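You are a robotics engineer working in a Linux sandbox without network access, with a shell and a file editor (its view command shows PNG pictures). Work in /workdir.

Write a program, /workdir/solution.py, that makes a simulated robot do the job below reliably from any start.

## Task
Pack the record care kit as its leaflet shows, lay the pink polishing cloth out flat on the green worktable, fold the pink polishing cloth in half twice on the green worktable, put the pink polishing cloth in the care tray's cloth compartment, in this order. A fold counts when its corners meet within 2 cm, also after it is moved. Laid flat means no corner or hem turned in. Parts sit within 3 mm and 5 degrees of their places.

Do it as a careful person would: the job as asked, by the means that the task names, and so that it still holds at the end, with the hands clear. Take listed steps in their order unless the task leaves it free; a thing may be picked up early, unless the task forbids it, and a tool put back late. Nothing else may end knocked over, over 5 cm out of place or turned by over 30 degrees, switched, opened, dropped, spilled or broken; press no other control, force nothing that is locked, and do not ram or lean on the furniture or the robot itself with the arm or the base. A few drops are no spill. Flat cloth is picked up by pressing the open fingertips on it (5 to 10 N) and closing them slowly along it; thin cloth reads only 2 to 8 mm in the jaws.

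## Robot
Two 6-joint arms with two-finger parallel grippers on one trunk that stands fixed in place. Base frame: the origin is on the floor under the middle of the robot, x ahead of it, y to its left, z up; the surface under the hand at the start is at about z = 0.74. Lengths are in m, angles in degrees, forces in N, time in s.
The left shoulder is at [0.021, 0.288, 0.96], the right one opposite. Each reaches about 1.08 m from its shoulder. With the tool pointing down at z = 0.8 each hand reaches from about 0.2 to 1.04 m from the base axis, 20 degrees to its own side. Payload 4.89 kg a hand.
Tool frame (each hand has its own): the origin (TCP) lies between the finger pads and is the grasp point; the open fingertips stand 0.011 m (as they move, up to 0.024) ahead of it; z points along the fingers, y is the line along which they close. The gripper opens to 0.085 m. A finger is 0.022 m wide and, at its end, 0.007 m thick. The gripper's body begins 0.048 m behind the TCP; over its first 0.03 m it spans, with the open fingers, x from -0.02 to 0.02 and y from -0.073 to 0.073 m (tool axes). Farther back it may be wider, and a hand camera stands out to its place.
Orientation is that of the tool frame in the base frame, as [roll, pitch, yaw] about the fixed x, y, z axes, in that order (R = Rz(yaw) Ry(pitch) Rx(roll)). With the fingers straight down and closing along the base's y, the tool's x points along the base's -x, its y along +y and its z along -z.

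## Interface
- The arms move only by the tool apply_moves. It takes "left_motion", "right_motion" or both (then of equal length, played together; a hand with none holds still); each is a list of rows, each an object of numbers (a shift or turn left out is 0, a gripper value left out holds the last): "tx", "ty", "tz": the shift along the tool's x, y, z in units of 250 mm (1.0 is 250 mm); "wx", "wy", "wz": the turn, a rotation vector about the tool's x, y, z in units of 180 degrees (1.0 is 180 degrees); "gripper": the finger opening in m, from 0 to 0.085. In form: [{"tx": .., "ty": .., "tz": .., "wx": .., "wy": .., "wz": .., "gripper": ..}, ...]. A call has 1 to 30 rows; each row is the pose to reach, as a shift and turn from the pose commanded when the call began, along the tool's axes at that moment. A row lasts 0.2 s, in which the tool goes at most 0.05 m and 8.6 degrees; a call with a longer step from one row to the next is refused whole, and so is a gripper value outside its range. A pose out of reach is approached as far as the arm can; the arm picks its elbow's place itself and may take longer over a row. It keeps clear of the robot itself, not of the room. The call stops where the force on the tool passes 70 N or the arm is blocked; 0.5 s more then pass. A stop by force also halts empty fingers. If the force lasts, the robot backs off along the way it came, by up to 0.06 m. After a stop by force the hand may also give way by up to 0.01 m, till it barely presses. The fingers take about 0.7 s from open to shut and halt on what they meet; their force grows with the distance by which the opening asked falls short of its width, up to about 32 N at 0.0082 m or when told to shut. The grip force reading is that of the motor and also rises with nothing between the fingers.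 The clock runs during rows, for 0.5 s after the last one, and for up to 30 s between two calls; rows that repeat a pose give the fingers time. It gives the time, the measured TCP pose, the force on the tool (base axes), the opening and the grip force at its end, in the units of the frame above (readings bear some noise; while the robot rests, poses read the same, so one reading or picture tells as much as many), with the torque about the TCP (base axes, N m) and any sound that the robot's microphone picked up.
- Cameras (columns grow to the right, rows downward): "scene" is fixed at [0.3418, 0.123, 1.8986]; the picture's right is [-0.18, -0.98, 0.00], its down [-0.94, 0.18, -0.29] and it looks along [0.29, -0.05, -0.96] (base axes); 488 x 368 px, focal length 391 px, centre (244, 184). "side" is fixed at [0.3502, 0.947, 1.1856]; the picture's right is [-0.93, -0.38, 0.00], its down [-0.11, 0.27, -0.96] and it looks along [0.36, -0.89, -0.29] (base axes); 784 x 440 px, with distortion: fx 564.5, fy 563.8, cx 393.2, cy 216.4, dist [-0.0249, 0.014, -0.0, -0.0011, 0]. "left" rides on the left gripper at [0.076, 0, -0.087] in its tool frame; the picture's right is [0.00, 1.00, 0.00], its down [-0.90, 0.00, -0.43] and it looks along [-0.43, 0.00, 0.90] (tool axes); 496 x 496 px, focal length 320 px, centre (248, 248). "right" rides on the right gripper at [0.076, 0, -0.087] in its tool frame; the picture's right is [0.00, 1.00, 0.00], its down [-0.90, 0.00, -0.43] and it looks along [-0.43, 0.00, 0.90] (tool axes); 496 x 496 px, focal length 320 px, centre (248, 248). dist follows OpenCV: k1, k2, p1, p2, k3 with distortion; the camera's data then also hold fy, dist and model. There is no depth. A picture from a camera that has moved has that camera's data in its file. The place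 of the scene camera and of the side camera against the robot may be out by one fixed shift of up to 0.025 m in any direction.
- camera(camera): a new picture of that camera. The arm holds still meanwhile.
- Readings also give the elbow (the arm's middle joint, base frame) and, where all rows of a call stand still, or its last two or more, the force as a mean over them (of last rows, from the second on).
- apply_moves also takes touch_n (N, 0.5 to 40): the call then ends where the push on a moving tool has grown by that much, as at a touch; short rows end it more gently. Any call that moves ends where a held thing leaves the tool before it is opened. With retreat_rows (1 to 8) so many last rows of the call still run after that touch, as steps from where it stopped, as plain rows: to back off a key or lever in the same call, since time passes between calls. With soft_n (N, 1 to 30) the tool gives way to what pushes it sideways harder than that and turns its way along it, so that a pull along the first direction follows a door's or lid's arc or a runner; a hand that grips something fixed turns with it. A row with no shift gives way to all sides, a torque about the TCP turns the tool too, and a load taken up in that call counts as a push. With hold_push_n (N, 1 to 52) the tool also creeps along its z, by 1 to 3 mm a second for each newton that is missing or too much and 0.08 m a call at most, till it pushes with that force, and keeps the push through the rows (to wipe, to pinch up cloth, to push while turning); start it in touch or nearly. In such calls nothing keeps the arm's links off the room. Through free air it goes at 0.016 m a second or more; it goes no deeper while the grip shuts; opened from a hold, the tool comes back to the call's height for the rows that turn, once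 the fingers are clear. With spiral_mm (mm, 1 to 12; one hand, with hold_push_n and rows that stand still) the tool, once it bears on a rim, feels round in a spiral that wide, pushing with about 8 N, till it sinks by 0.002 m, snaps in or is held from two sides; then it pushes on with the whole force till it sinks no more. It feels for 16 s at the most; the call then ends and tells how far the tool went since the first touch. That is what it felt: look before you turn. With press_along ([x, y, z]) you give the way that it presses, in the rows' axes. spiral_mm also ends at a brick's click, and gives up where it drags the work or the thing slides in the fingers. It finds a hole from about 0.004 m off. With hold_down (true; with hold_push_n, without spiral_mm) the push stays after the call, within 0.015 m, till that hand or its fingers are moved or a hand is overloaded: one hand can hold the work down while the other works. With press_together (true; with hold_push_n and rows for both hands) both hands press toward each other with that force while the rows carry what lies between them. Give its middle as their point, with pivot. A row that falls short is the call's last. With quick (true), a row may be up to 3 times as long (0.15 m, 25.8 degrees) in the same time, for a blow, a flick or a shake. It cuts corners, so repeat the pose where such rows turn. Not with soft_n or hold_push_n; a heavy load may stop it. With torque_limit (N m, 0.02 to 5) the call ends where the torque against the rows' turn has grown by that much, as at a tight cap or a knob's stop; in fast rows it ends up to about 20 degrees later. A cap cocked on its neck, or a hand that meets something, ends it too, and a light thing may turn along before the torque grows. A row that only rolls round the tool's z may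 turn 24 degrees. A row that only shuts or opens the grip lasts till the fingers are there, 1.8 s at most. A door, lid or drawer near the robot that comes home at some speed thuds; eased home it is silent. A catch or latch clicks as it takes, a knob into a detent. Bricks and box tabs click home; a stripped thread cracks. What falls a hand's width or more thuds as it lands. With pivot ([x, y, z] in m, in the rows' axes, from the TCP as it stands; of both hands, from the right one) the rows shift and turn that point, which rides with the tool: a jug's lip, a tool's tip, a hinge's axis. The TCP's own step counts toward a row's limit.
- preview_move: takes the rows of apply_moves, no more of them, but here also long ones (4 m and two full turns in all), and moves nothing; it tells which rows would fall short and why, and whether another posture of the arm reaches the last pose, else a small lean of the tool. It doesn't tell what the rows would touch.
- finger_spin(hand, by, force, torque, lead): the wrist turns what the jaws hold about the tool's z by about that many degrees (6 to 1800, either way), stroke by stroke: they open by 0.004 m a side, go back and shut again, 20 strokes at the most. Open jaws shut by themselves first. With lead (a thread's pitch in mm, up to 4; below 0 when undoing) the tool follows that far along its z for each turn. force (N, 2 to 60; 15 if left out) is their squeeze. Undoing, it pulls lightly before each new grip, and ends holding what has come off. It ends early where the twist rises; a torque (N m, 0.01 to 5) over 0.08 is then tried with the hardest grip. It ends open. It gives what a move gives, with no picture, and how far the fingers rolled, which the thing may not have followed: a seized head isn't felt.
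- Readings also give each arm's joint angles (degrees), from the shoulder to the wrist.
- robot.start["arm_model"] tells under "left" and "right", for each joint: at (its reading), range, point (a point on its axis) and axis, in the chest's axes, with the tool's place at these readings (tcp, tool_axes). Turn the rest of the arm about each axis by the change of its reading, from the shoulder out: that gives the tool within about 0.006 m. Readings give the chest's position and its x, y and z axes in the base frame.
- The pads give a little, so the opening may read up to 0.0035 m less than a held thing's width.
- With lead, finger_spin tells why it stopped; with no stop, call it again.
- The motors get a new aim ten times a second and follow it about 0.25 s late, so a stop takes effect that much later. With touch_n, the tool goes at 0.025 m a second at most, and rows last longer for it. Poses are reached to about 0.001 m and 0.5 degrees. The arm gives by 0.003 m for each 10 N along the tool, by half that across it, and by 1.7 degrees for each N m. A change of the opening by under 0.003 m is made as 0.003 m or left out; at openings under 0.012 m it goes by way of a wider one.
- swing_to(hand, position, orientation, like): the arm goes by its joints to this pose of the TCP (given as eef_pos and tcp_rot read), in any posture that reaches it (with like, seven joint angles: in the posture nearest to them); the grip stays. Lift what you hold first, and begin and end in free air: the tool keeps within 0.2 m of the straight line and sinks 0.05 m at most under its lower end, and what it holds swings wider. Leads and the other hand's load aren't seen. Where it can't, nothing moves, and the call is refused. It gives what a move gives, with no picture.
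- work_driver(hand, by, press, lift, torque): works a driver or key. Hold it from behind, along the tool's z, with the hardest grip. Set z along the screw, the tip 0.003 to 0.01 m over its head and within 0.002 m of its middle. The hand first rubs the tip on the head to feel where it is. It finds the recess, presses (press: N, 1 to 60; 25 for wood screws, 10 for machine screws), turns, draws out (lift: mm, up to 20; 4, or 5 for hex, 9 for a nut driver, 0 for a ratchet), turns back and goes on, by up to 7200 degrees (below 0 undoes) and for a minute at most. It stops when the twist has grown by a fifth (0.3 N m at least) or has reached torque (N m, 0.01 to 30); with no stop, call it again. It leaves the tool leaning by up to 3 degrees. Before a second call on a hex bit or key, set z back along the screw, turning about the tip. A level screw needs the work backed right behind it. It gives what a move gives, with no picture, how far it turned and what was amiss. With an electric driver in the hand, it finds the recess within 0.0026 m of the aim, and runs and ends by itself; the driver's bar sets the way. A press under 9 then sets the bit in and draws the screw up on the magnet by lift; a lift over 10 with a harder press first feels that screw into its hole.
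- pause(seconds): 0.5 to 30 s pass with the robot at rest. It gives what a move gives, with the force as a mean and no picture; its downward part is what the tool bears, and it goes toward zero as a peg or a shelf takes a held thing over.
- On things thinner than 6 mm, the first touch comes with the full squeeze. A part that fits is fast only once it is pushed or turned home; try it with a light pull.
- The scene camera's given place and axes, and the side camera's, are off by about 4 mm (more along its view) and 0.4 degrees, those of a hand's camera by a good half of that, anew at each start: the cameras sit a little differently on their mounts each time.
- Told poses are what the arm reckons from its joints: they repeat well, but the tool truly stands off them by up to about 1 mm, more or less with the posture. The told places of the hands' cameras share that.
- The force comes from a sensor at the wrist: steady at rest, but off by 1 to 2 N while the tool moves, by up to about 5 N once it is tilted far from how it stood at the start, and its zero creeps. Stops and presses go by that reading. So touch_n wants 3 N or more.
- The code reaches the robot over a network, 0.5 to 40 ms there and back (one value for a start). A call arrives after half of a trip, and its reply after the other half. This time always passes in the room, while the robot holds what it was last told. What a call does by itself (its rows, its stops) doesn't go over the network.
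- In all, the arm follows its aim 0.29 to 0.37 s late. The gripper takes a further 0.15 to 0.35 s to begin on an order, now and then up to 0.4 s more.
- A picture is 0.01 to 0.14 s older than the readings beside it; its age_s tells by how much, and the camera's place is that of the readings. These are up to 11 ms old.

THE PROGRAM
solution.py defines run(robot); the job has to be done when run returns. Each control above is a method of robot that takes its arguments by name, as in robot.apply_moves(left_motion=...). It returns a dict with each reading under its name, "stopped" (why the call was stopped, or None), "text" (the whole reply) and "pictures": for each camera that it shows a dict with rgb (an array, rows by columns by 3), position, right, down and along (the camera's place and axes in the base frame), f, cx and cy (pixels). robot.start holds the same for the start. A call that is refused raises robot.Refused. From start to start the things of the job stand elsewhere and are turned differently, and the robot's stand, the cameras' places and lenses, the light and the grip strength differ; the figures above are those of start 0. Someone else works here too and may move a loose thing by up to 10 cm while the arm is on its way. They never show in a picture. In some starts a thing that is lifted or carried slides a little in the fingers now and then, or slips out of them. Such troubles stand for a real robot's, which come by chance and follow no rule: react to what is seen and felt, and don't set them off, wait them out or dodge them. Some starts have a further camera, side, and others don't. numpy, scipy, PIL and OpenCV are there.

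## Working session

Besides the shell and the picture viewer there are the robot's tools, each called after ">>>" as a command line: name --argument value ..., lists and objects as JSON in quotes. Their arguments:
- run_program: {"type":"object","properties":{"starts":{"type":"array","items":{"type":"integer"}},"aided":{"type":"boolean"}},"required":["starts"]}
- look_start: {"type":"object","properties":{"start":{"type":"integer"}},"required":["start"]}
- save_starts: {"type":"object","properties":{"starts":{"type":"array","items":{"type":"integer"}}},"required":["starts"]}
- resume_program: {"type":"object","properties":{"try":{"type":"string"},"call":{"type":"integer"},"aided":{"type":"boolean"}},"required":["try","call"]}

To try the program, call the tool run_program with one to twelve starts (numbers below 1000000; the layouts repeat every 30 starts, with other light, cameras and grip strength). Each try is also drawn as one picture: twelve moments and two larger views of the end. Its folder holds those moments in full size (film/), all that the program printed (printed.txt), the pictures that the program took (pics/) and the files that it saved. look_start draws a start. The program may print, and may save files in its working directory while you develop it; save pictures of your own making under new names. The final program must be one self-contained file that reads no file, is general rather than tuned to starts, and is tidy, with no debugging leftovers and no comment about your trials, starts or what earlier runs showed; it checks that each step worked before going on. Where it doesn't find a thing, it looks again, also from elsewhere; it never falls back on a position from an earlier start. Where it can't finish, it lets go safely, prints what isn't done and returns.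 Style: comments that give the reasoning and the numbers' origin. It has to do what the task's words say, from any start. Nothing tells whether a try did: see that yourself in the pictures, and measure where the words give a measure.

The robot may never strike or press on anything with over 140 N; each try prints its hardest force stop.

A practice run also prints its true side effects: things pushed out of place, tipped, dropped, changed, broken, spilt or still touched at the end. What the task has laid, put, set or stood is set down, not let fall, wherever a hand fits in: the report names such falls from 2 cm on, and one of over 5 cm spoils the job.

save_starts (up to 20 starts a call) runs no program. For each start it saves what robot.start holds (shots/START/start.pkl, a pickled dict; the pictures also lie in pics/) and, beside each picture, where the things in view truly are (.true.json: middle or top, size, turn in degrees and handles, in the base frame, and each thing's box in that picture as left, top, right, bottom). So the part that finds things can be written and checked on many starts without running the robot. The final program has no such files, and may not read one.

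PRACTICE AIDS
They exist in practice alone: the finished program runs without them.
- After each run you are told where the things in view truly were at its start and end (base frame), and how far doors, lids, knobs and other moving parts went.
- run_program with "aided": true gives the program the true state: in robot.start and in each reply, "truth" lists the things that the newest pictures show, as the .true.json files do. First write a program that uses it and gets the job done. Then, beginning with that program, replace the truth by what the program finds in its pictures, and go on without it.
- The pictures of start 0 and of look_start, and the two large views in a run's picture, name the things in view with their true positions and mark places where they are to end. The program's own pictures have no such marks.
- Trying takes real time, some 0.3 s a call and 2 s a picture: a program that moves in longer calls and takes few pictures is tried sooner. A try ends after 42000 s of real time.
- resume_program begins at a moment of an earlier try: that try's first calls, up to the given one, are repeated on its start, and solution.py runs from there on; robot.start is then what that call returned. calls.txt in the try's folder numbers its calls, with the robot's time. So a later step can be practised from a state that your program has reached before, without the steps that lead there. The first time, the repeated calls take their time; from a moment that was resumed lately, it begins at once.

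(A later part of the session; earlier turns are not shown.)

```bash
cd /workdir; wc -l src/*.py; cat src/62_hands.py
```

```text
    94 src/00_head.py
   151 src/10_arms.py
    55 src/18_colour.py
   157 src/20_view.py
    36 src/25_kit.py
   124 src/30_shape.py
    30 src/32_parts.py
    32 src/40_fit.py
    94 src/42_tray.py
   185 src/44_search.py
   163 src/50_bench.py
   358 src/55_pack.py
   116 src/60_outline.py
   253 src/62_hands.py
   205 src/64_flatten.py
   147 src/66_fold.py
    34 src/90_run.py
  2234 total
# ------------------------------------------------------------------------------------------------
# Handling cloth
# ------------------------------------------------------------------------------------------------

CLOTH_SIDE = 0.255
AHEAD, LEFT = np.eye(2)
SIDES = {"left": LEFT, "right": -LEFT}
ASIDE = {"left": tool([0.42, 0.62, 1.02]), "right": tool([0.45, -0.30, 1.02])}
# Pressed lightly, the closing pads gather only the layer that they touch; pressed firmly, the one under it too.
LIGHT_PRESS, FIRM_PRESS = 7.0, 18.0
GIVE = 0.00038                      # per newton: the arm's 0.3 mm, and a little for pads and cloth
FULL_STRETCH = 0.98                 # beyond this the elbow is so straight that moves fall short

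# A way to take the cloth: the tool's pose with its fingertips on the ground, and the opening it starts from.
Pinch = collections.namedtuple("Pinch", "frame opening")


def level(vector, z=0.0):
    return np.array([*vector[:2], z])


def tip_of(frame):
    return apply(frame, [0, 0, fingertip(0.0)])


def with_tip(point, yaw=0.0, lean=(0.0, 0.0)):
    """Like tool(), but with the shut fingertips at the point."""
    frame = tool(np.zeros(3), yaw, lean)
    return shifted(frame, point - tip_of(frame))


def pinch_at(point, yaw, opening, lean, ground):
    rotation = tool(np.zeros(3), yaw, lean)[:3, :3]
    rise = abs(rotation[2, :2]) @ [0.011, opening / 2 + 0.007]
    return Pinch(pose(level(point, ground + rise) - rotation[:, 2] * fingertip(opening), rotation), opening)


class ClothHands:
    """Looks at the cloth, takes it, lays it and lets it go."""

    def __init__(self, bench):
        self.bench, self.arms = bench, bench.arms
        self.plan = Plan((0.15, -0.30), (1.15, 0.80), 0.005)
        self.bare = None            # the cells of the plan where nothing but the cloth lies on the table
        self.far_x = None           # where the shelf begins
        self.spot = None            # the middle of the place where the cloth is laid out
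        self.place = None           # where it was last seen or laid

    def rise(self):
        # An arm that is folded up close to the trunk only comes free forward.
        for ahead in (0.0, 0.06):
            low = {hand: at_height(shifted(frame, level(ahead * AHEAD)), SAFE_Z)
                   for hand, frame in self.arms.aim.items() if frame[2, 3] < SAFE_Z - 0.005}
            if low:
                self.arms.move(**low)

    def aside(self, hand):
        """Out of the other hand's way and view. If that one bars the way, it goes first."""
        for mover in (hand, OTHER[hand], hand):
            if dist(self.arms.aim[hand][:3, 3], ASIDE[hand][:3, 3]) > 0.05:
                self.arms.travel(**{mover: ASIDE[mover]})

    def view_of(self, point, height, stances=(("right", 0), ("right", -115), ("left", 0), ("left", 90))):
        """A view from above by the first hand and yaw that reach; the right camera is the calibrated one."""
        for hand, yaw in stances:
            frame = overlook(point, height, yaw)
            if self.arms.stretch(hand, frame) < FULL_STRETCH:
                break
        self.rise()
        self.aside(OTHER[hand])
        self.arms.travel(grip={hand: WIDE_OPEN}, **{hand: frame})
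        return self.bench.look(hand)

    def survey(self):
        """Map the bare table left of the tray, and choose a spot with room that both hands reach."""
        bare = np.zeros(self.plan.shape, bool)
        for point in ((0.55, 0.10), (0.70, 0.25), (0.66, 0.46)):
            view = self.view_of(point, 0.46, [("left", 90)])
            image, seen = self.plan.straighten(view, np.maximum(view.odds("table"), pink_in(view)), TABLE_Z)
            bare |= seen & (image > 0.5)
            cloth = Outline.find(view)
            self.place = cloth.middle if cloth else self.place
        self.bare = ndimage.binary_opening(ndimage.binary_fill_holes(ndimage.binary_closing(bare, iterations=2)),
                                           iterations=3)
        if not self.bare.any():
            raise GiveUp("no bare table was found for the cloth")
        # The shelf overhangs the table's far edge by 50 mm.
        self.far_x = self.plan.points[self.bare][:, 0].max() - 0.06
        free = self.bare & (self.plan.points[..., 0] < self.far_x - 0.03)
        for part, frame in self.bench.places().items():
            # A hand's camera sticks out by 0.1 m, low enough to meet a bottle.
            free &= dist(self.plan.points, part.middle(frame)[:2]) > part.radius + 0.07 * (part.height > 0.05)
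        room = ndimage.distance_transform_cdt(np.pad(free, 1))[1:-1, 1:-1] * self.plan.cell
        # 50 mm all round the flat cloth is enough. Of such places the one toward the right arm is taken.
        merit = 10 * np.minimum(room, CLOTH_SIDE / 2 + 0.05) - dist(self.plan.points, [0.58, 0.0])
        self.spot = self.plan.place(np.unravel_index(merit.argmax(), merit.shape))

    def see(self, heights=(0.40, 0.44, 0.48), z=TABLE_Z + 0.002):
        """The cloth's whole outline. If it isn't where it was, the table is searched."""
        aims = [self.spot + shift for shift in ([0, 0], [0.15, 0.2], [-0.1, 0.2], [0, -0.3], [0, -0.6])]
        for aim in aims if self.place is None else [self.place] + aims:
            for height in heights:
                aim = np.array([np.clip(aim[0], 0.42, min(self.far_x - 0.12, 0.86)), aim[1]])
                cloth = Outline.find(self.view_of(aim, height), z)
                if cloth is None:
                    break
                aim = self.place = cloth.middle
                if cloth.real.all():
                    break
            if cloth is not None:
                return cloth
        raise GiveUp("the cloth was not found")

    def ground_at(self, point):
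        """The height of what lies under the cloth there."""
        if outside(TRAY_SIZE, apply(inverse(self.bench.tray), level(point))) < 0:
            return POCKET_FLOOR
        return TABLE_Z if self.plan.read(self.bare, point) > 0.5 else BOARD_Z

    def is_clear(self, hand, frame, opening):
        """Whether the arm reaches this pose, and the hand there is clear of all but the table and the cloth."""
        points = apply(frame, hand_points(opening)) + 0.005 * UP
        low = points[points[:, 2] < BOARD_Z, :2]
        return (self.arms.stretch(hand, frame) < FULL_STRETCH and dist(frame[:2, 3], self.arms.axis[hand]) > 0.29
                and all(self.plan.read(self.bare, point) > 0.5 for point in low[::5])
                and points[:, 0].max() < self.far_x and self.bench.clearance(points) > 0.003)

    def pinches(self, hand, yaw, ways, roll=(0.0, 0.0), ground=TABLE_Z):
        """A pinch for each (point, opening), leaning along the pads if reach or room ask for it; or None."""
        for lean in (0, 8, -8, 16, -16, 24, -24):
            pinches = [pinch_at(point, yaw, opening, roll + lean * toward(yaw), ground) for point, opening in ways]
            if all(self.is_clear(hand, *pinch) for pinch in pinches):
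                return pinches
        return None

    def reaching(self, hand, point, yaw, lean=(0.0, 0.0)):
        """The pose with the fingertips at the point, leaning toward the arm's shoulder as far as its reach needs."""
        for angle in range(0, 42, 2):
            frame = with_tip(point, yaw, lean + angle * unit(self.arms.axis[hand] - point[:2]))
            if self.arms.stretch(hand, frame) < FULL_STRETCH - 0.01:
                break
        return frame

    def yaws_for(self, hand, point, yaw, goal, turn):
        """Those of the jaws' two like yaws from which the wrist can go on to the goal, turning that much."""
        slack, slack_later = self.arms.slack_yaw(hand, point), self.arms.slack_yaw(hand, goal)
        options = slack + wrap(yaw + np.array([0, 180]) - slack)
        return [option for option in options
                if max(abs(option - slack), abs(option + turn - slack_later)) < WRIST_RANGE - 10]

    def tip(self, hand):
        return tip_of(self.arms.aim[hand])

    def yaw(self, hand):
        return self.arms.split(hand, self.arms.aim[hand])[1]

    def lean(self, hand):
        return -left_of(np.degrees(self.arms.split(hand, self.arms.aim[hand])[0][:2]))

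    def holds(self, *hands):
        """Empty jaws shut to 0.4 mm or less; cloth keeps them 0.7 mm apart or more."""
        return all(0.0006 < self.arms.gap(hand) < 0.012 for hand in hands)

    def approach(self, **pinches):
        """Bring the hands over these pinches; a hand that has none makes way."""
        self.rise()
        if len(pinches) == 1:
            self.aside(OTHER[next(iter(pinches))])
        else:
            # A hand that is over the cloth makes way first, so that the two come in from their own sides.
            self.arms.travel(**{hand: shifted(pinches[hand].frame, level(0.08 * SIDES[hand], 0.16)) for hand in HANDS})
        return self.arms.travel(grip={hand: pinch.opening for hand, pinch in pinches.items()},
                                **{hand: shifted(pinch.frame, 0.10 * UP) for hand, pinch in pinches.items()})

    def set_down(self, **pinches):
        """Lower the open fingertips till they all but touch."""
        def above(hand, height):
            return shifted(pinches[hand].frame, height * UP)

        return (self.arms.move(grip={hand: pinch.opening for hand, pinch in pinches.items()}, settle=2,
                               **{hand: above(hand, 0.03) for hand in pinches})
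                and self.arms.play({hand: [above(hand, height) for height in (0.015, 0.006, 0.003, 0.003)]
                                    for hand in pinches}))

    def lift(self, hands, height):
        return self.arms.move(settle=1, **{hand: shifted(self.arms.pose(hand), height * UP) for hand in hands})

    def press(self, hands, force):
        """Bear down steadily, by aiming as much lower as the arm gives. hold_push_n hunts at such forces."""
        for _ in range(3):
            missing = {hand: force - self.arms.force(hand)[2] for hand in hands}
            if max(map(abs, missing.values())) > 2.0:
                self.arms.play({hand: [shifted(self.arms.aim[hand], -GIVE * missing[hand] * UP)] * 3
                                for hand in hands}, sprung=True)

    def close(self, hands, firmly):
        """Press with the open fingertips, and close them in steps."""
        # Cloth that slides from under a finger ends the call, so it is taken up again where it stopped.
        for _ in range(3):
            if firmly:
                self.press(hands, FIRM_PRESS)
            steps = {hand: [None] * 3 + [gap * (gap > 0.012) for gap in np.linspace(self.arms.gap(hand), 0, 6)[1:]]
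                     for hand in hands}
            self.arms.play({hand: [self.arms.aim[hand]] * 8 for hand in hands}, steps,
                           **{"sprung": True} if firmly else {"hold_push_n": LIGHT_PRESS})
            if not self.arms.reply["stopped"]:
                break
        # Friction on the table may stall the fingers; they finish as the hand comes off it.
        self.lift(hands, 0.010)

    def take(self, firmly=False, **choices):
        """Each hand tries its list of pinches till it has cloth; tell whether all then have."""
        if not all(choices.values()) or not self.approach(**{hand: pinches[0] for hand, pinches in choices.items()}):
            return False
        for pinches in zip(*choices.values()):
            empty = {hand: pinch for hand, pinch in zip(choices, pinches) if not self.holds(hand)}
            if self.set_down(**empty):
                self.close(empty, firmly)
            if self.holds(*choices):
                return True
        return False

    def drape(self, hands, way, length, drag, lean=0.0, ground=TABLE_Z, low=0.006):
        """Lower what hangs from the hands while they move that way, so that it lies out behind them.

        A cloth dragged over the ground sags so that it spans about 1 - height^2 of its length. On that
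        parabola it stays taut: its lower edge trails instead of being tucked under, and it doesn't arch.
        """
        tracks = {}
        for hand in hands:
            start, yaw, splay = self.tip(hand)[:2], self.yaw(hand), left_of(way) * (self.lean(hand) @ left_of(way))
            marks = [(height, (length + drag - 0.012) * (1 - height ** 2)) for height in np.linspace(1, 0, 11)]
            tracks[hand] = [self.reaching(hand, level(start + way * run, ground + low + (length - low) * height),
                                          yaw, splay + lean * way)
                            for height, run in marks + [(0, length + drag)]]
        return self.arms.move(step=0.035, **tracks) and self.holds(*hands)

    def unpinch(self, hands, opening):
        """Open the fingers while they press, which draws the pinched pleat flat again."""
        openings = [None] * 3 + list(np.linspace(0.016, opening, 4))
        self.arms.play({hand: [backed_off(self.arms.aim[hand], fingertip(gap or 0.0) - fingertip(0.0)) for gap in openings]
                        for hand in hands}, {hand: openings for hand in hands}, hold_push_n=4.0)

    def let_go(self, *hands):
        """Open close over the ground, and draw the fingers out along their length."""
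        for _ in range(4):
            heights = {hand: self.tip(hand)[2] - self.ground_at(self.tip(hand)[:2]) for hand in hands if self.holds(hand)}
            high = {hand: shifted(self.arms.aim[hand], (0.015 - height) * UP) for hand, height in heights.items() if height > 0.028}
            if high:
                self.arms.move(step=0.025, **high)
        self.arms.set_grip(**{hand: max(self.arms.gap(hand), 0.022) for hand in hands})
        self.arms.move(step=0.025, **{hand: backed_off(self.arms.aim[hand], 0.05) for hand in hands})
```

```bash
cd /workdir; cat src/64_flatten.py
```

```text
# ------------------------------------------------------------------------------------------------
# Laying the cloth flat
# ------------------------------------------------------------------------------------------------

# A corner pinch's distance behind the tip, and its opening. Astride the corner, the fingers stand on the
# table and buckle up all that lies between them. On top of it, they gather the upper layer alone.
ASTRIDE, ON_TOP = (0.013, 0.060), (0.028, 0.046)
HANG_Z = TABLE_Z + 0.34             # from here the cloth hangs free, whichever points are held
HEM_APART = CLOTH_SIDE - 0.022       # the fingertips' distance with a hem just straight between them
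FLATTEN_ROUNDS = 36

# For each hand its pinches and its final yaw, and the way in which the hands move as they lay the cloth down.
Spread = collections.namedtuple("Spread", "pinches yaws way")


def lies_flat(cloth, share=0.95):
    """Whether the outline has that share of the cloth's area, its sides' length and four square corners.

    Ripples take up to 5 % off the area, a hem turned in by a finger's width 8 %. A corner turned in
    leaves two blunt ones, and hems that are rolled toward a corner make it pointed.
    """
    square = [corner.tip for corner in cloth.corners() if 60 < corner.angle < 110]
    return (cloth.area > share * CLOTH_SIDE ** 2 and cloth.sides().min() > (share - 0.025) * CLOTH_SIDE
            and all(any(dist(tip, point) < 0.008 for tip in square) for point in cloth.quad()))


class Flattener(ClothHands):
    """Opens the cloth by hanging it from two corners and dragging it down onto the table."""

    def __init__(self, bench):
        super().__init__(bench)
        self.tried = []             # places where the hands have just been; other corners go before these
        self.stuck = False          # whether the last spreading opened the cloth no further

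    @property
    def landing(self):
        """Where a corner is drawn to: the spot's corner nearest to the right arm."""
        return self.spot - [0.10, 0.11]

    def worth(self, corner):
        return corner.chance * 0.4 ** sum(dist(corner.tip, point) < 0.04 for point in self.tried)

    def facing(self, corner):
        return unit(self.landing - corner.tip) @ corner.out

    def pairs(self, cloth, corners):
        """Pairs of corners with their worth as the two ends of a hem, best first."""
        rated = []
        for a, b in itertools.combinations(corners, 2):
            apart = dist(a.tip, b.tip) / CLOTH_SIDE
            # A hem in sight is no longer than the cloth's side; hung by a diagonal, the cloth stays doubled.
            fit = 0.04 if apart > 1.06 else apart ** 1.5 * (1.0 if cloth.between(a, b) < 1.07 * CLOTH_SIDE else 0.15)
            if apart > 0.35:
                rated.append((self.worth(a) * self.worth(b) * fit, a, b))
        return sorted(rated, key=lambda entry: -entry[0])

    def pinches_for(self, hand, corner, yaw):
        ways = (ON_TOP, ASTRIDE) if self.stuck and corner.angle > 75 else (ASTRIDE, ON_TOP)
        fingers = [corner.tip - 0.016 * corner.out + side * left_of(corner.out) for side in (-0.035, 0.035)]
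        return self.pinches(hand, yaw, [(corner.tip - depth * corner.out, opening) for depth, opening in ways],
                            ground=max(map(self.ground_at, fingers)))

    def hanging(self, way, apart, yaws, z):
        """Both hands' poses over the end of the spot from which the cloth is laid that way."""
        middle = self.spot - way * (CLOTH_SIDE / 2 + 0.04)
        return {hand: self.reaching(hand, level(middle + SIDES[hand] * apart / 2, z), yaws[hand]) for hand in HANDS}

    def plan_spread(self, cloth, **corners):
        """How to spread the cloth by these two corners, or None if the arms can't take them."""
        across = corners["left"].tip - corners["right"].tip
        apart, heading = np.linalg.norm(across), bearing(across)
        # The wrists meet unless the right hand is well beside the left arm, or far behind the left hand.
        beside = heading - bearing(corners["left"].tip - self.arms.axis["left"])
        if heading > 120 or apart < np.interp(beside, (25, 40, 65), (0.235, 0.20, 0.14), left=1):
            return None
        # The cloth stays on the side of the hem where it lies now, so that its corners aren't turned over.
        way = AHEAD * np.sign((cloth.points.mean(0) - corners["right"].tip) @ left_of(across))
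        pinches, yaws = {}, {}
        for hand, side in SIDES.items():
            corner = corners[hand]
            turn = 90 - heading + wrap(bearing(way + side) - bearing(corner.out) - 90 + heading)
            for yaw in self.yaws_for(hand, corner.tip, bearing(-corner.out), self.spot + CLOTH_SIDE / 2 * side, turn):
                camera_between = toward(yaw) @ unit(across) * side[1] > 0.3
                if not pinches.get(hand) and (apart > 0.21 or not camera_between):
                    pinches[hand], yaws[hand] = self.pinches_for(hand, corner, yaw), yaw + turn
            if not pinches.get(hand) or self.ground_at(corner.tip) > TABLE_Z:
                return None
        return Spread(pinches, yaws, way)

    def spread(self, pinches, yaws, way):
        """Lift two corners, draw them apart till the cloth is taut, and lay it down; tell whether that went well."""
        def apart():
            return dist(*map(self.tip, HANDS))

        taut_z, laid = TABLE_Z + CLOTH_SIDE + 0.03, False
        if not self.take(**pinches):
            self.tried += [pinches[hand][0].frame[:2, 3] for hand in HANDS if not self.holds(hand)]
        elif self.lift(HANDS, 0.12) and self.arms.move(**self.hanging(way, apart() - 0.01, yaws, HANG_Z)):
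            taut = not self.arms.move(step=0.005, options={"touch_n": 3}, **self.hanging(way, HEM_APART, yaws, HANG_Z))
            laid = (self.holds(*HANDS) and self.arms.move(**self.hanging(way, apart() - 0.005 * taut, yaws, taut_z))
                    and self.drape(HANDS, way, CLOTH_SIDE - 0.01, 0.045))
        if laid:
            self.unpinch(HANDS, 0.050)
            self.place, self.tried = self.spot, [self.tip(hand)[:2] for hand in HANDS]
        # If one hand has lost its corner on the way, the other lays the cloth out alone.
        holding = [hand for hand in HANDS if self.holds(hand)]
        if len(holding) == 1 and self.tip(holding[0])[2] > TABLE_Z + 0.05:
            self.let_go(OTHER[holding[0]])
            self.arms.move(**{OTHER[holding[0]]: at_height(self.arms.aim[OTHER[holding[0]]], SAFE_Z + 0.1)})
            self.aside(OTHER[holding[0]])
            self.draw(holding[0], self.yaw(holding[0]), hang=True)
        else:
            self.let_go(*HANDS)
        return laid

    def smooth(self, cloth, way):
        """Drag the cloth on under the open fingertips, by the middle of the hem that faces that way.

        A hem sags between the hands that hold its ends, and that leaves a ridge behind it.
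        """
        out = cloth.axis(way)
        hem = cloth.edge(out) - 0.005 * out
        for hand in sorted(HANDS, key=lambda hand: abs(dist(hem, self.arms.axis[hand]) - 0.65)):
            ends = self.pinches(hand, wrap(bearing(out), 180), [(hem, WIDE_OPEN), (hem + 0.035 * out, WIDE_OPEN)])
            if ends and self.approach(**{hand: ends[0]}) and self.set_down(**{hand: ends[0]}):
                self.press([hand], LIGHT_PRESS)
                self.arms.move(step=0.007, options={"sprung": True},
                               **{hand: shifted(self.arms.aim[hand], level(0.035 * out))})
                self.lift([hand], 0.03)
                return

    def draw(self, hand, yaw, hang):
        """Bring the held corner to the landing with the rest trailing behind, low or after hanging it free."""
        start = self.spot + [0.12, 0.11 if hand == "left" else -0.02] if hang else self.tip(hand)[:2]
        way = unit(self.landing - start)
        path = [shifted(self.arms.aim[hand], 0.06 * UP), self.reaching(hand, level(start, HANG_Z), yaw)] if hang else []
        path += [self.reaching(hand, level(self.landing - back * way, TABLE_Z + z), yaw)
                 for back, z in ((0.03, 0.02), (0.0, 0.006))]
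        if self.arms.move(step=0.035, **{hand: path}):
            self.place, self.tried = self.landing - 0.13 * way, [self.landing] if hang else []
        else:
            self.tried.append(start)
        self.let_go(hand)

    def pull(self, corner):
        """Draw one corner to where the right hand has room for it; tell whether a hand could get at it.

        Dragged outward over the table, the cloth unrolls. A corner that faces elsewhere would be dragged
        over the heap, so then the cloth is hung up and laid down afresh.
        """
        away = self.landing - corner.tip
        hang = np.linalg.norm(away) < 0.08 or self.facing(corner) < -0.45 or self.ground_at(corner.tip) > TABLE_Z
        turn = wrap(bearing(-AHEAD - LEFT if hang else away) - bearing(corner.out))
        for hand in HANDS:
            for yaw in self.yaws_for(hand, corner.tip, bearing(-corner.out), self.landing, turn):
                pinches = self.pinches_for(hand, corner, yaw)
                if not pinches:
                    continue
                if self.take(**{hand: pinches}):
                    self.draw(hand, yaw + turn, hang)
                else:
                    self.tried.append(corner.tip)
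                    self.let_go(hand)
                return True
        return False

    def choose_spread(self, cloth, pulled):
        """The plan for the best pair of corners that the arms can take. After a pull any fair pair will do."""
        pairs = self.pairs(cloth, cloth.corners())
        plans = (self.plan_spread(cloth, left=left, right=right) for worth, a, b in pairs
                 if worth >= (0.15 if pulled else 0.4) * pairs[0][0] for left, right in ((a, b), (b, a)))
        return next(filter(None, plans), None)

    def pull_best(self, cloth):
        """Pull the most promising corner that a hand can get at, or else the middle of a side."""
        corners = sorted(cloth.corners(), key=lambda corner: -self.worth(corner) * (1.3 + self.facing(corner)))
        blunt = [Corner(cloth.edge(out), out, 180, 0.0, 0.0) for out in (-AHEAD, LEFT, -LEFT, AHEAD)]
        if not any(map(self.pull, corners + blunt)):
            raise GiveUp("no hand gets at the cloth")

    def lay_flat(self):
        """Work at the cloth till it lies flat, and return its outline."""
        share, pulled, misses, laid_toward = 0.0, False, 0, None
        for round_number in range(FLATTEN_ROUNDS):
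            cloth = self.see()
            # Much handling leaves creases that don't lie down again, so a little more is allowed for them.
            if lies_flat(cloth, 0.95 if round_number < 12 else 0.935):
                return cloth
            before, share = share, cloth.area / CLOTH_SIDE ** 2
            self.stuck = not self.stuck and share < 1.1 * before < 0.7
            if laid_toward is not None and share > 0.82:
                self.smooth(cloth, laid_toward)
                laid_toward = None
                continue
            # A heap hides its hems, so it is drawn out first; so is a cloth that twice wouldn't be spread.
            plan = self.choose_spread(cloth, pulled) if misses < 2 and (pulled or share > 0.45) else None
            pulled, laid_toward = plan is None, None
            if pulled:
                self.pull_best(cloth)
            elif self.spread(*plan):
                laid_toward = plan.way
            misses = 0 if pulled or laid_toward is not None else misses + 1
        raise GiveUp("the cloth could not be laid flat")
```

```bash
cd /workdir; cat src/66_fold.py src/90_run.py
```

```text
# ------------------------------------------------------------------------------------------------
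# Folding and stowing the cloth
# ------------------------------------------------------------------------------------------------

FOLD_OPENINGS = (0.046, 0.054, 0.040)   # narrower jaws raise no pleat, much wider ones a flat-topped one
STRIP_HEADING = 15                      # nearer to straight ahead, the two wrists would meet
HALF_HANG = 0.113                       # how far half the cloth hangs below the fingertips, less the pleat
LEAD = 30                               # the hands' lean into the way they go as they lay a fold down
END_PINCHES = ((0.015, 0.064), (0.021, 0.076))
STOW_REACH = 0.070                      # the held corner ends this far along the compartment's diagonal
STOW_DRAG = 0.085
FOLD_TRIES = 5


def lies_folded(cloth, length):
    """Whether the outline is that of a neat fold, half the cloth's side wide and that long.

    A fold's bulge and the blur add some 5 mm to each span; layers that miss each other add their offset.
    """
    excess = cloth.spans() - [CLOTH_SIDE / 2, length]
    return (excess.min() > -0.015 and excess.max() < 0.018 and cloth.sides().min() > CLOTH_SIDE / 2 - 0.018
            and cloth.area > 0.9 * length * CLOTH_SIDE / 2)


class Folder(Flattener):
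    """Folds the flat cloth twice and lays it into the tray."""

    def lay_doubled(self, heading, new_heading, way, end, drag):
        """Lift the cloth by the two ends of the fold to be, turn it, and lay it down with that fold at `end`.

        Its halves hang alike, so their corners meet without being aimed at. They flare by some 25 mm, which
        the lean and the drag take out of the half that comes to lie underneath.
        """
        tips = np.array([self.tip(hand)[:2] for hand in HANDS])
        middle, start, tracks = tips.mean(0), end - (HALF_HANG + drag) * way, {}
        for hand, side in SIDES.items():
            tracks[hand] = []
            for share in np.linspace(0, 1, 6):
                turn = share * (new_heading - heading)
                point = middle + share * (start - middle) + side[1] * dist(*tips) / 2 * toward(heading + turn)
                tracks[hand].append(self.reaching(hand, level(point, TABLE_Z + HALF_HANG + 0.022),
                                                  self.yaw(hand) + turn, self.lean(hand) + share * LEAD * way))
        self.place = end - 0.06 * way
        if self.arms.move(step=0.03, settle=2, **tracks):
            self.drape(HANDS, way, HALF_HANG, drag, LEAD)

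    def fold_once(self, cloth):
        """Double the cloth from the middles of its side hems, into a strip that points at the robot."""
        outs = {hand: cloth.axis(side) for hand, side in SIDES.items()}
        heading, way = bearing(outs["left"]), toward(STRIP_HEADING - 90)
        points = {hand: cloth.edge(out) - 0.010 * out for hand, out in outs.items()}
        if self.take(**{hand: self.pinches(hand, heading, [(points[hand], opening) for opening in FOLD_OPENINGS])
                        for hand in HANDS}):
            self.lay_doubled(heading, STRIP_HEADING, way, self.spot + 0.05 * way, drag=0.075)
        self.let_go(*HANDS)

    def fold_twice(self, cloth):
        """Double the strip from the middles of its long sides: its fold on the right, its hems on the left.

        The pads overhang the edges, so that both layers rise. The right hand leans off to leave the wrists room.
        """
        out = cloth.axis(LEFT)
        heading, way = bearing(out), left_of(out)
        hems, fold = cloth.edge(out) - 0.005 * out, cloth.edge(-out) + 0.009 * out
        left = self.pinches("left", heading - 180, [(hems, opening) for opening in FOLD_OPENINGS])
        right = self.pinches("right", heading, [(fold, opening) for opening in FOLD_OPENINGS], -5 * out)
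        if self.take(firmly=True, left=left, right=right):
            self.lay_doubled(heading, heading, way, self.spot + 0.075 * way, drag=0.125)
        self.let_go(*HANDS)

    def plan_stowing(self, tip, out):
        """A hand, its pinches, its yaw and its turn, and the way along which it lays the cloth into the tray."""
        # The cloth comes in over one of the tray's outer corners, where it brushes no part.
        ways = sorted(toward(bearing(self.bench.tray[:2, 0]) + np.array([-45, 45])).T, key=lambda way: -way @ out)
        for hand, way in itertools.product(("right", "left"), ways):
            turn, end = wrap(bearing(way) - bearing(out)), self.bay + STOW_REACH * way
            for yaw in self.yaws_for(hand, tip, bearing(-out), end, turn):
                pinches = self.pinches(hand, yaw, [(tip - depth * out, opening) for depth, opening in END_PINCHES])
                if pinches and self.is_clear(hand, with_tip(level(end, POCKET_FLOOR + 0.008), yaw + turn), 0.045):
                    return hand, pinches, yaw, turn, way
        return None

    @property
    def bay(self):
        return apply(self.bench.tray, [CLOTH_BAY[0], 0, 0])[:2]

    def stow(self, cloth):
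        """Take the folded cloth by the corner where both folds meet, and trail it into the tray.

        All four layers are joined there, so none can stay behind, and the loose corners come to lie flat.
        """
        out = -unit(cloth.axis(AHEAD) + cloth.axis(LEFT))
        tip = cloth.quad()[(cloth.quad() @ out).argmax()]
        plan = self.plan_stowing(tip, out)
        if plan is None:
            return
        hand, pinches, yaw, turn, way = plan
        if self.take(**{hand: pinches}):
            # It hangs 0.165 m below the fingertips, and is carried high enough to pass the tall bottle.
            start = self.bay + (STOW_REACH - 0.165 - STOW_DRAG) * way
            path = [self.reaching(hand, level(tip - 0.04 * out, TABLE_Z + 0.29), yaw),
                    self.reaching(hand, level(start, TABLE_Z + 0.29), yaw + turn),
                    self.reaching(hand, level(start, POCKET_FLOOR + 0.18), yaw + turn)]
            if (self.arms.move(step=0.03, settle=2, **{hand: path})
                    and self.drape([hand], way, 0.165, STOW_DRAG, ground=POCKET_FLOOR, low=0.008)):
                self.unpinch([hand], 0.045)
                self.place = self.bay
        self.let_go(hand)

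    def fold(self, cloth):
        """Fold the flat cloth twice; returns its outline, or None if a fold isn't neat."""
        for step, length, z in ((self.fold_once, CLOTH_SIDE, 0.002), (self.fold_twice, CLOTH_SIDE / 2, 0.004)):
            before = cloth.area
            for _ in range(3):
                step(cloth)
                cloth = self.see((0.34, 0.42, 0.48), TABLE_Z + z)
                if cloth.area < 0.95 * before:      # else the hands missed it, and it lies as it did
                    break
            if not lies_folded(cloth, length):
                return None
        return cloth

    def put_away(self, cloth):
        """Stow the folded cloth, and tell whether it then lies in its compartment, still folded."""
        for _ in range(3):
            self.bench.track_tray([self.view_of(self.bench.tray[:2, 3], 0.36)])
            self.stow(cloth)
            cloth = self.see((0.30, 0.40), POCKET_FLOOR + 0.004)
            if self.ground_at(cloth.middle) > TABLE_Z:
                break
            cloth = Outline.find(cloth.view, TABLE_Z + 0.004)
            if not lies_folded(cloth, CLOTH_SIDE / 2):
                return False
        self.bench.track_tray([self.view_of(self.bench.tray[:2, 3], 0.36)])
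        points = apply(inverse(self.bench.tray), np.insert(cloth.points, 2, 0, axis=1)) - [CLOTH_BAY[0], 0, 0]
        return outside(CLOTH_BAY[1], points).max() < 0.002 and lies_folded(cloth, CLOTH_SIDE / 2)

    def finish(self):
        """Lay flat, fold and stow; whatever goes amiss on the way, the cloth is laid flat again."""
        self.survey()
        for _ in range(FOLD_TRIES):
            cloth = self.fold(self.lay_flat())
            if cloth and self.put_away(cloth):
                return
        raise GiveUp("the cloth does not lie neatly folded in its compartment")


# ------------------------------------------------------------------------------------------------
# The job
# ------------------------------------------------------------------------------------------------

def stand_clear(packer, folder):
    """Set down whatever is held, and take both hands up."""
    if packer.part is not None and packer.holding():
        try:
            packer.set_down()
        except GiveUp:
            # With no free place for it, the part goes down where the hand is.
            packer.arms.move(right=at_height(packer.arms.aim["right"], TABLE_Z), step=0.005, options={"touch_n": 4})
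            packer.let_go(packer.width + RELEASE)
    holding = [hand for hand in HANDS if folder.holds(hand)]
    if holding and folder.bare is not None:
        folder.let_go(*holding)
    folder.rise()


def run(robot):
    bench = Bench(robot)
    packer, folder = Packer(bench), Folder(bench)
    undone = ["packing the kit", "laying the cloth flat, folding it and stowing it"]
    try:
        bench.take_stock()
        packer.pack_all()
        undone.pop(0)
        folder.finish()
        undone = ["the last check of the kit"]
        packer.pack_all()
        print("The kit is packed, and the cloth lies folded twice in its compartment.")
    except (GiveUp, robot.Refused) as trouble:
        print(f"Stopped, because {trouble}. Not done: {'; '.join(undone)}.")
    stand_clear(packer, folder)
```

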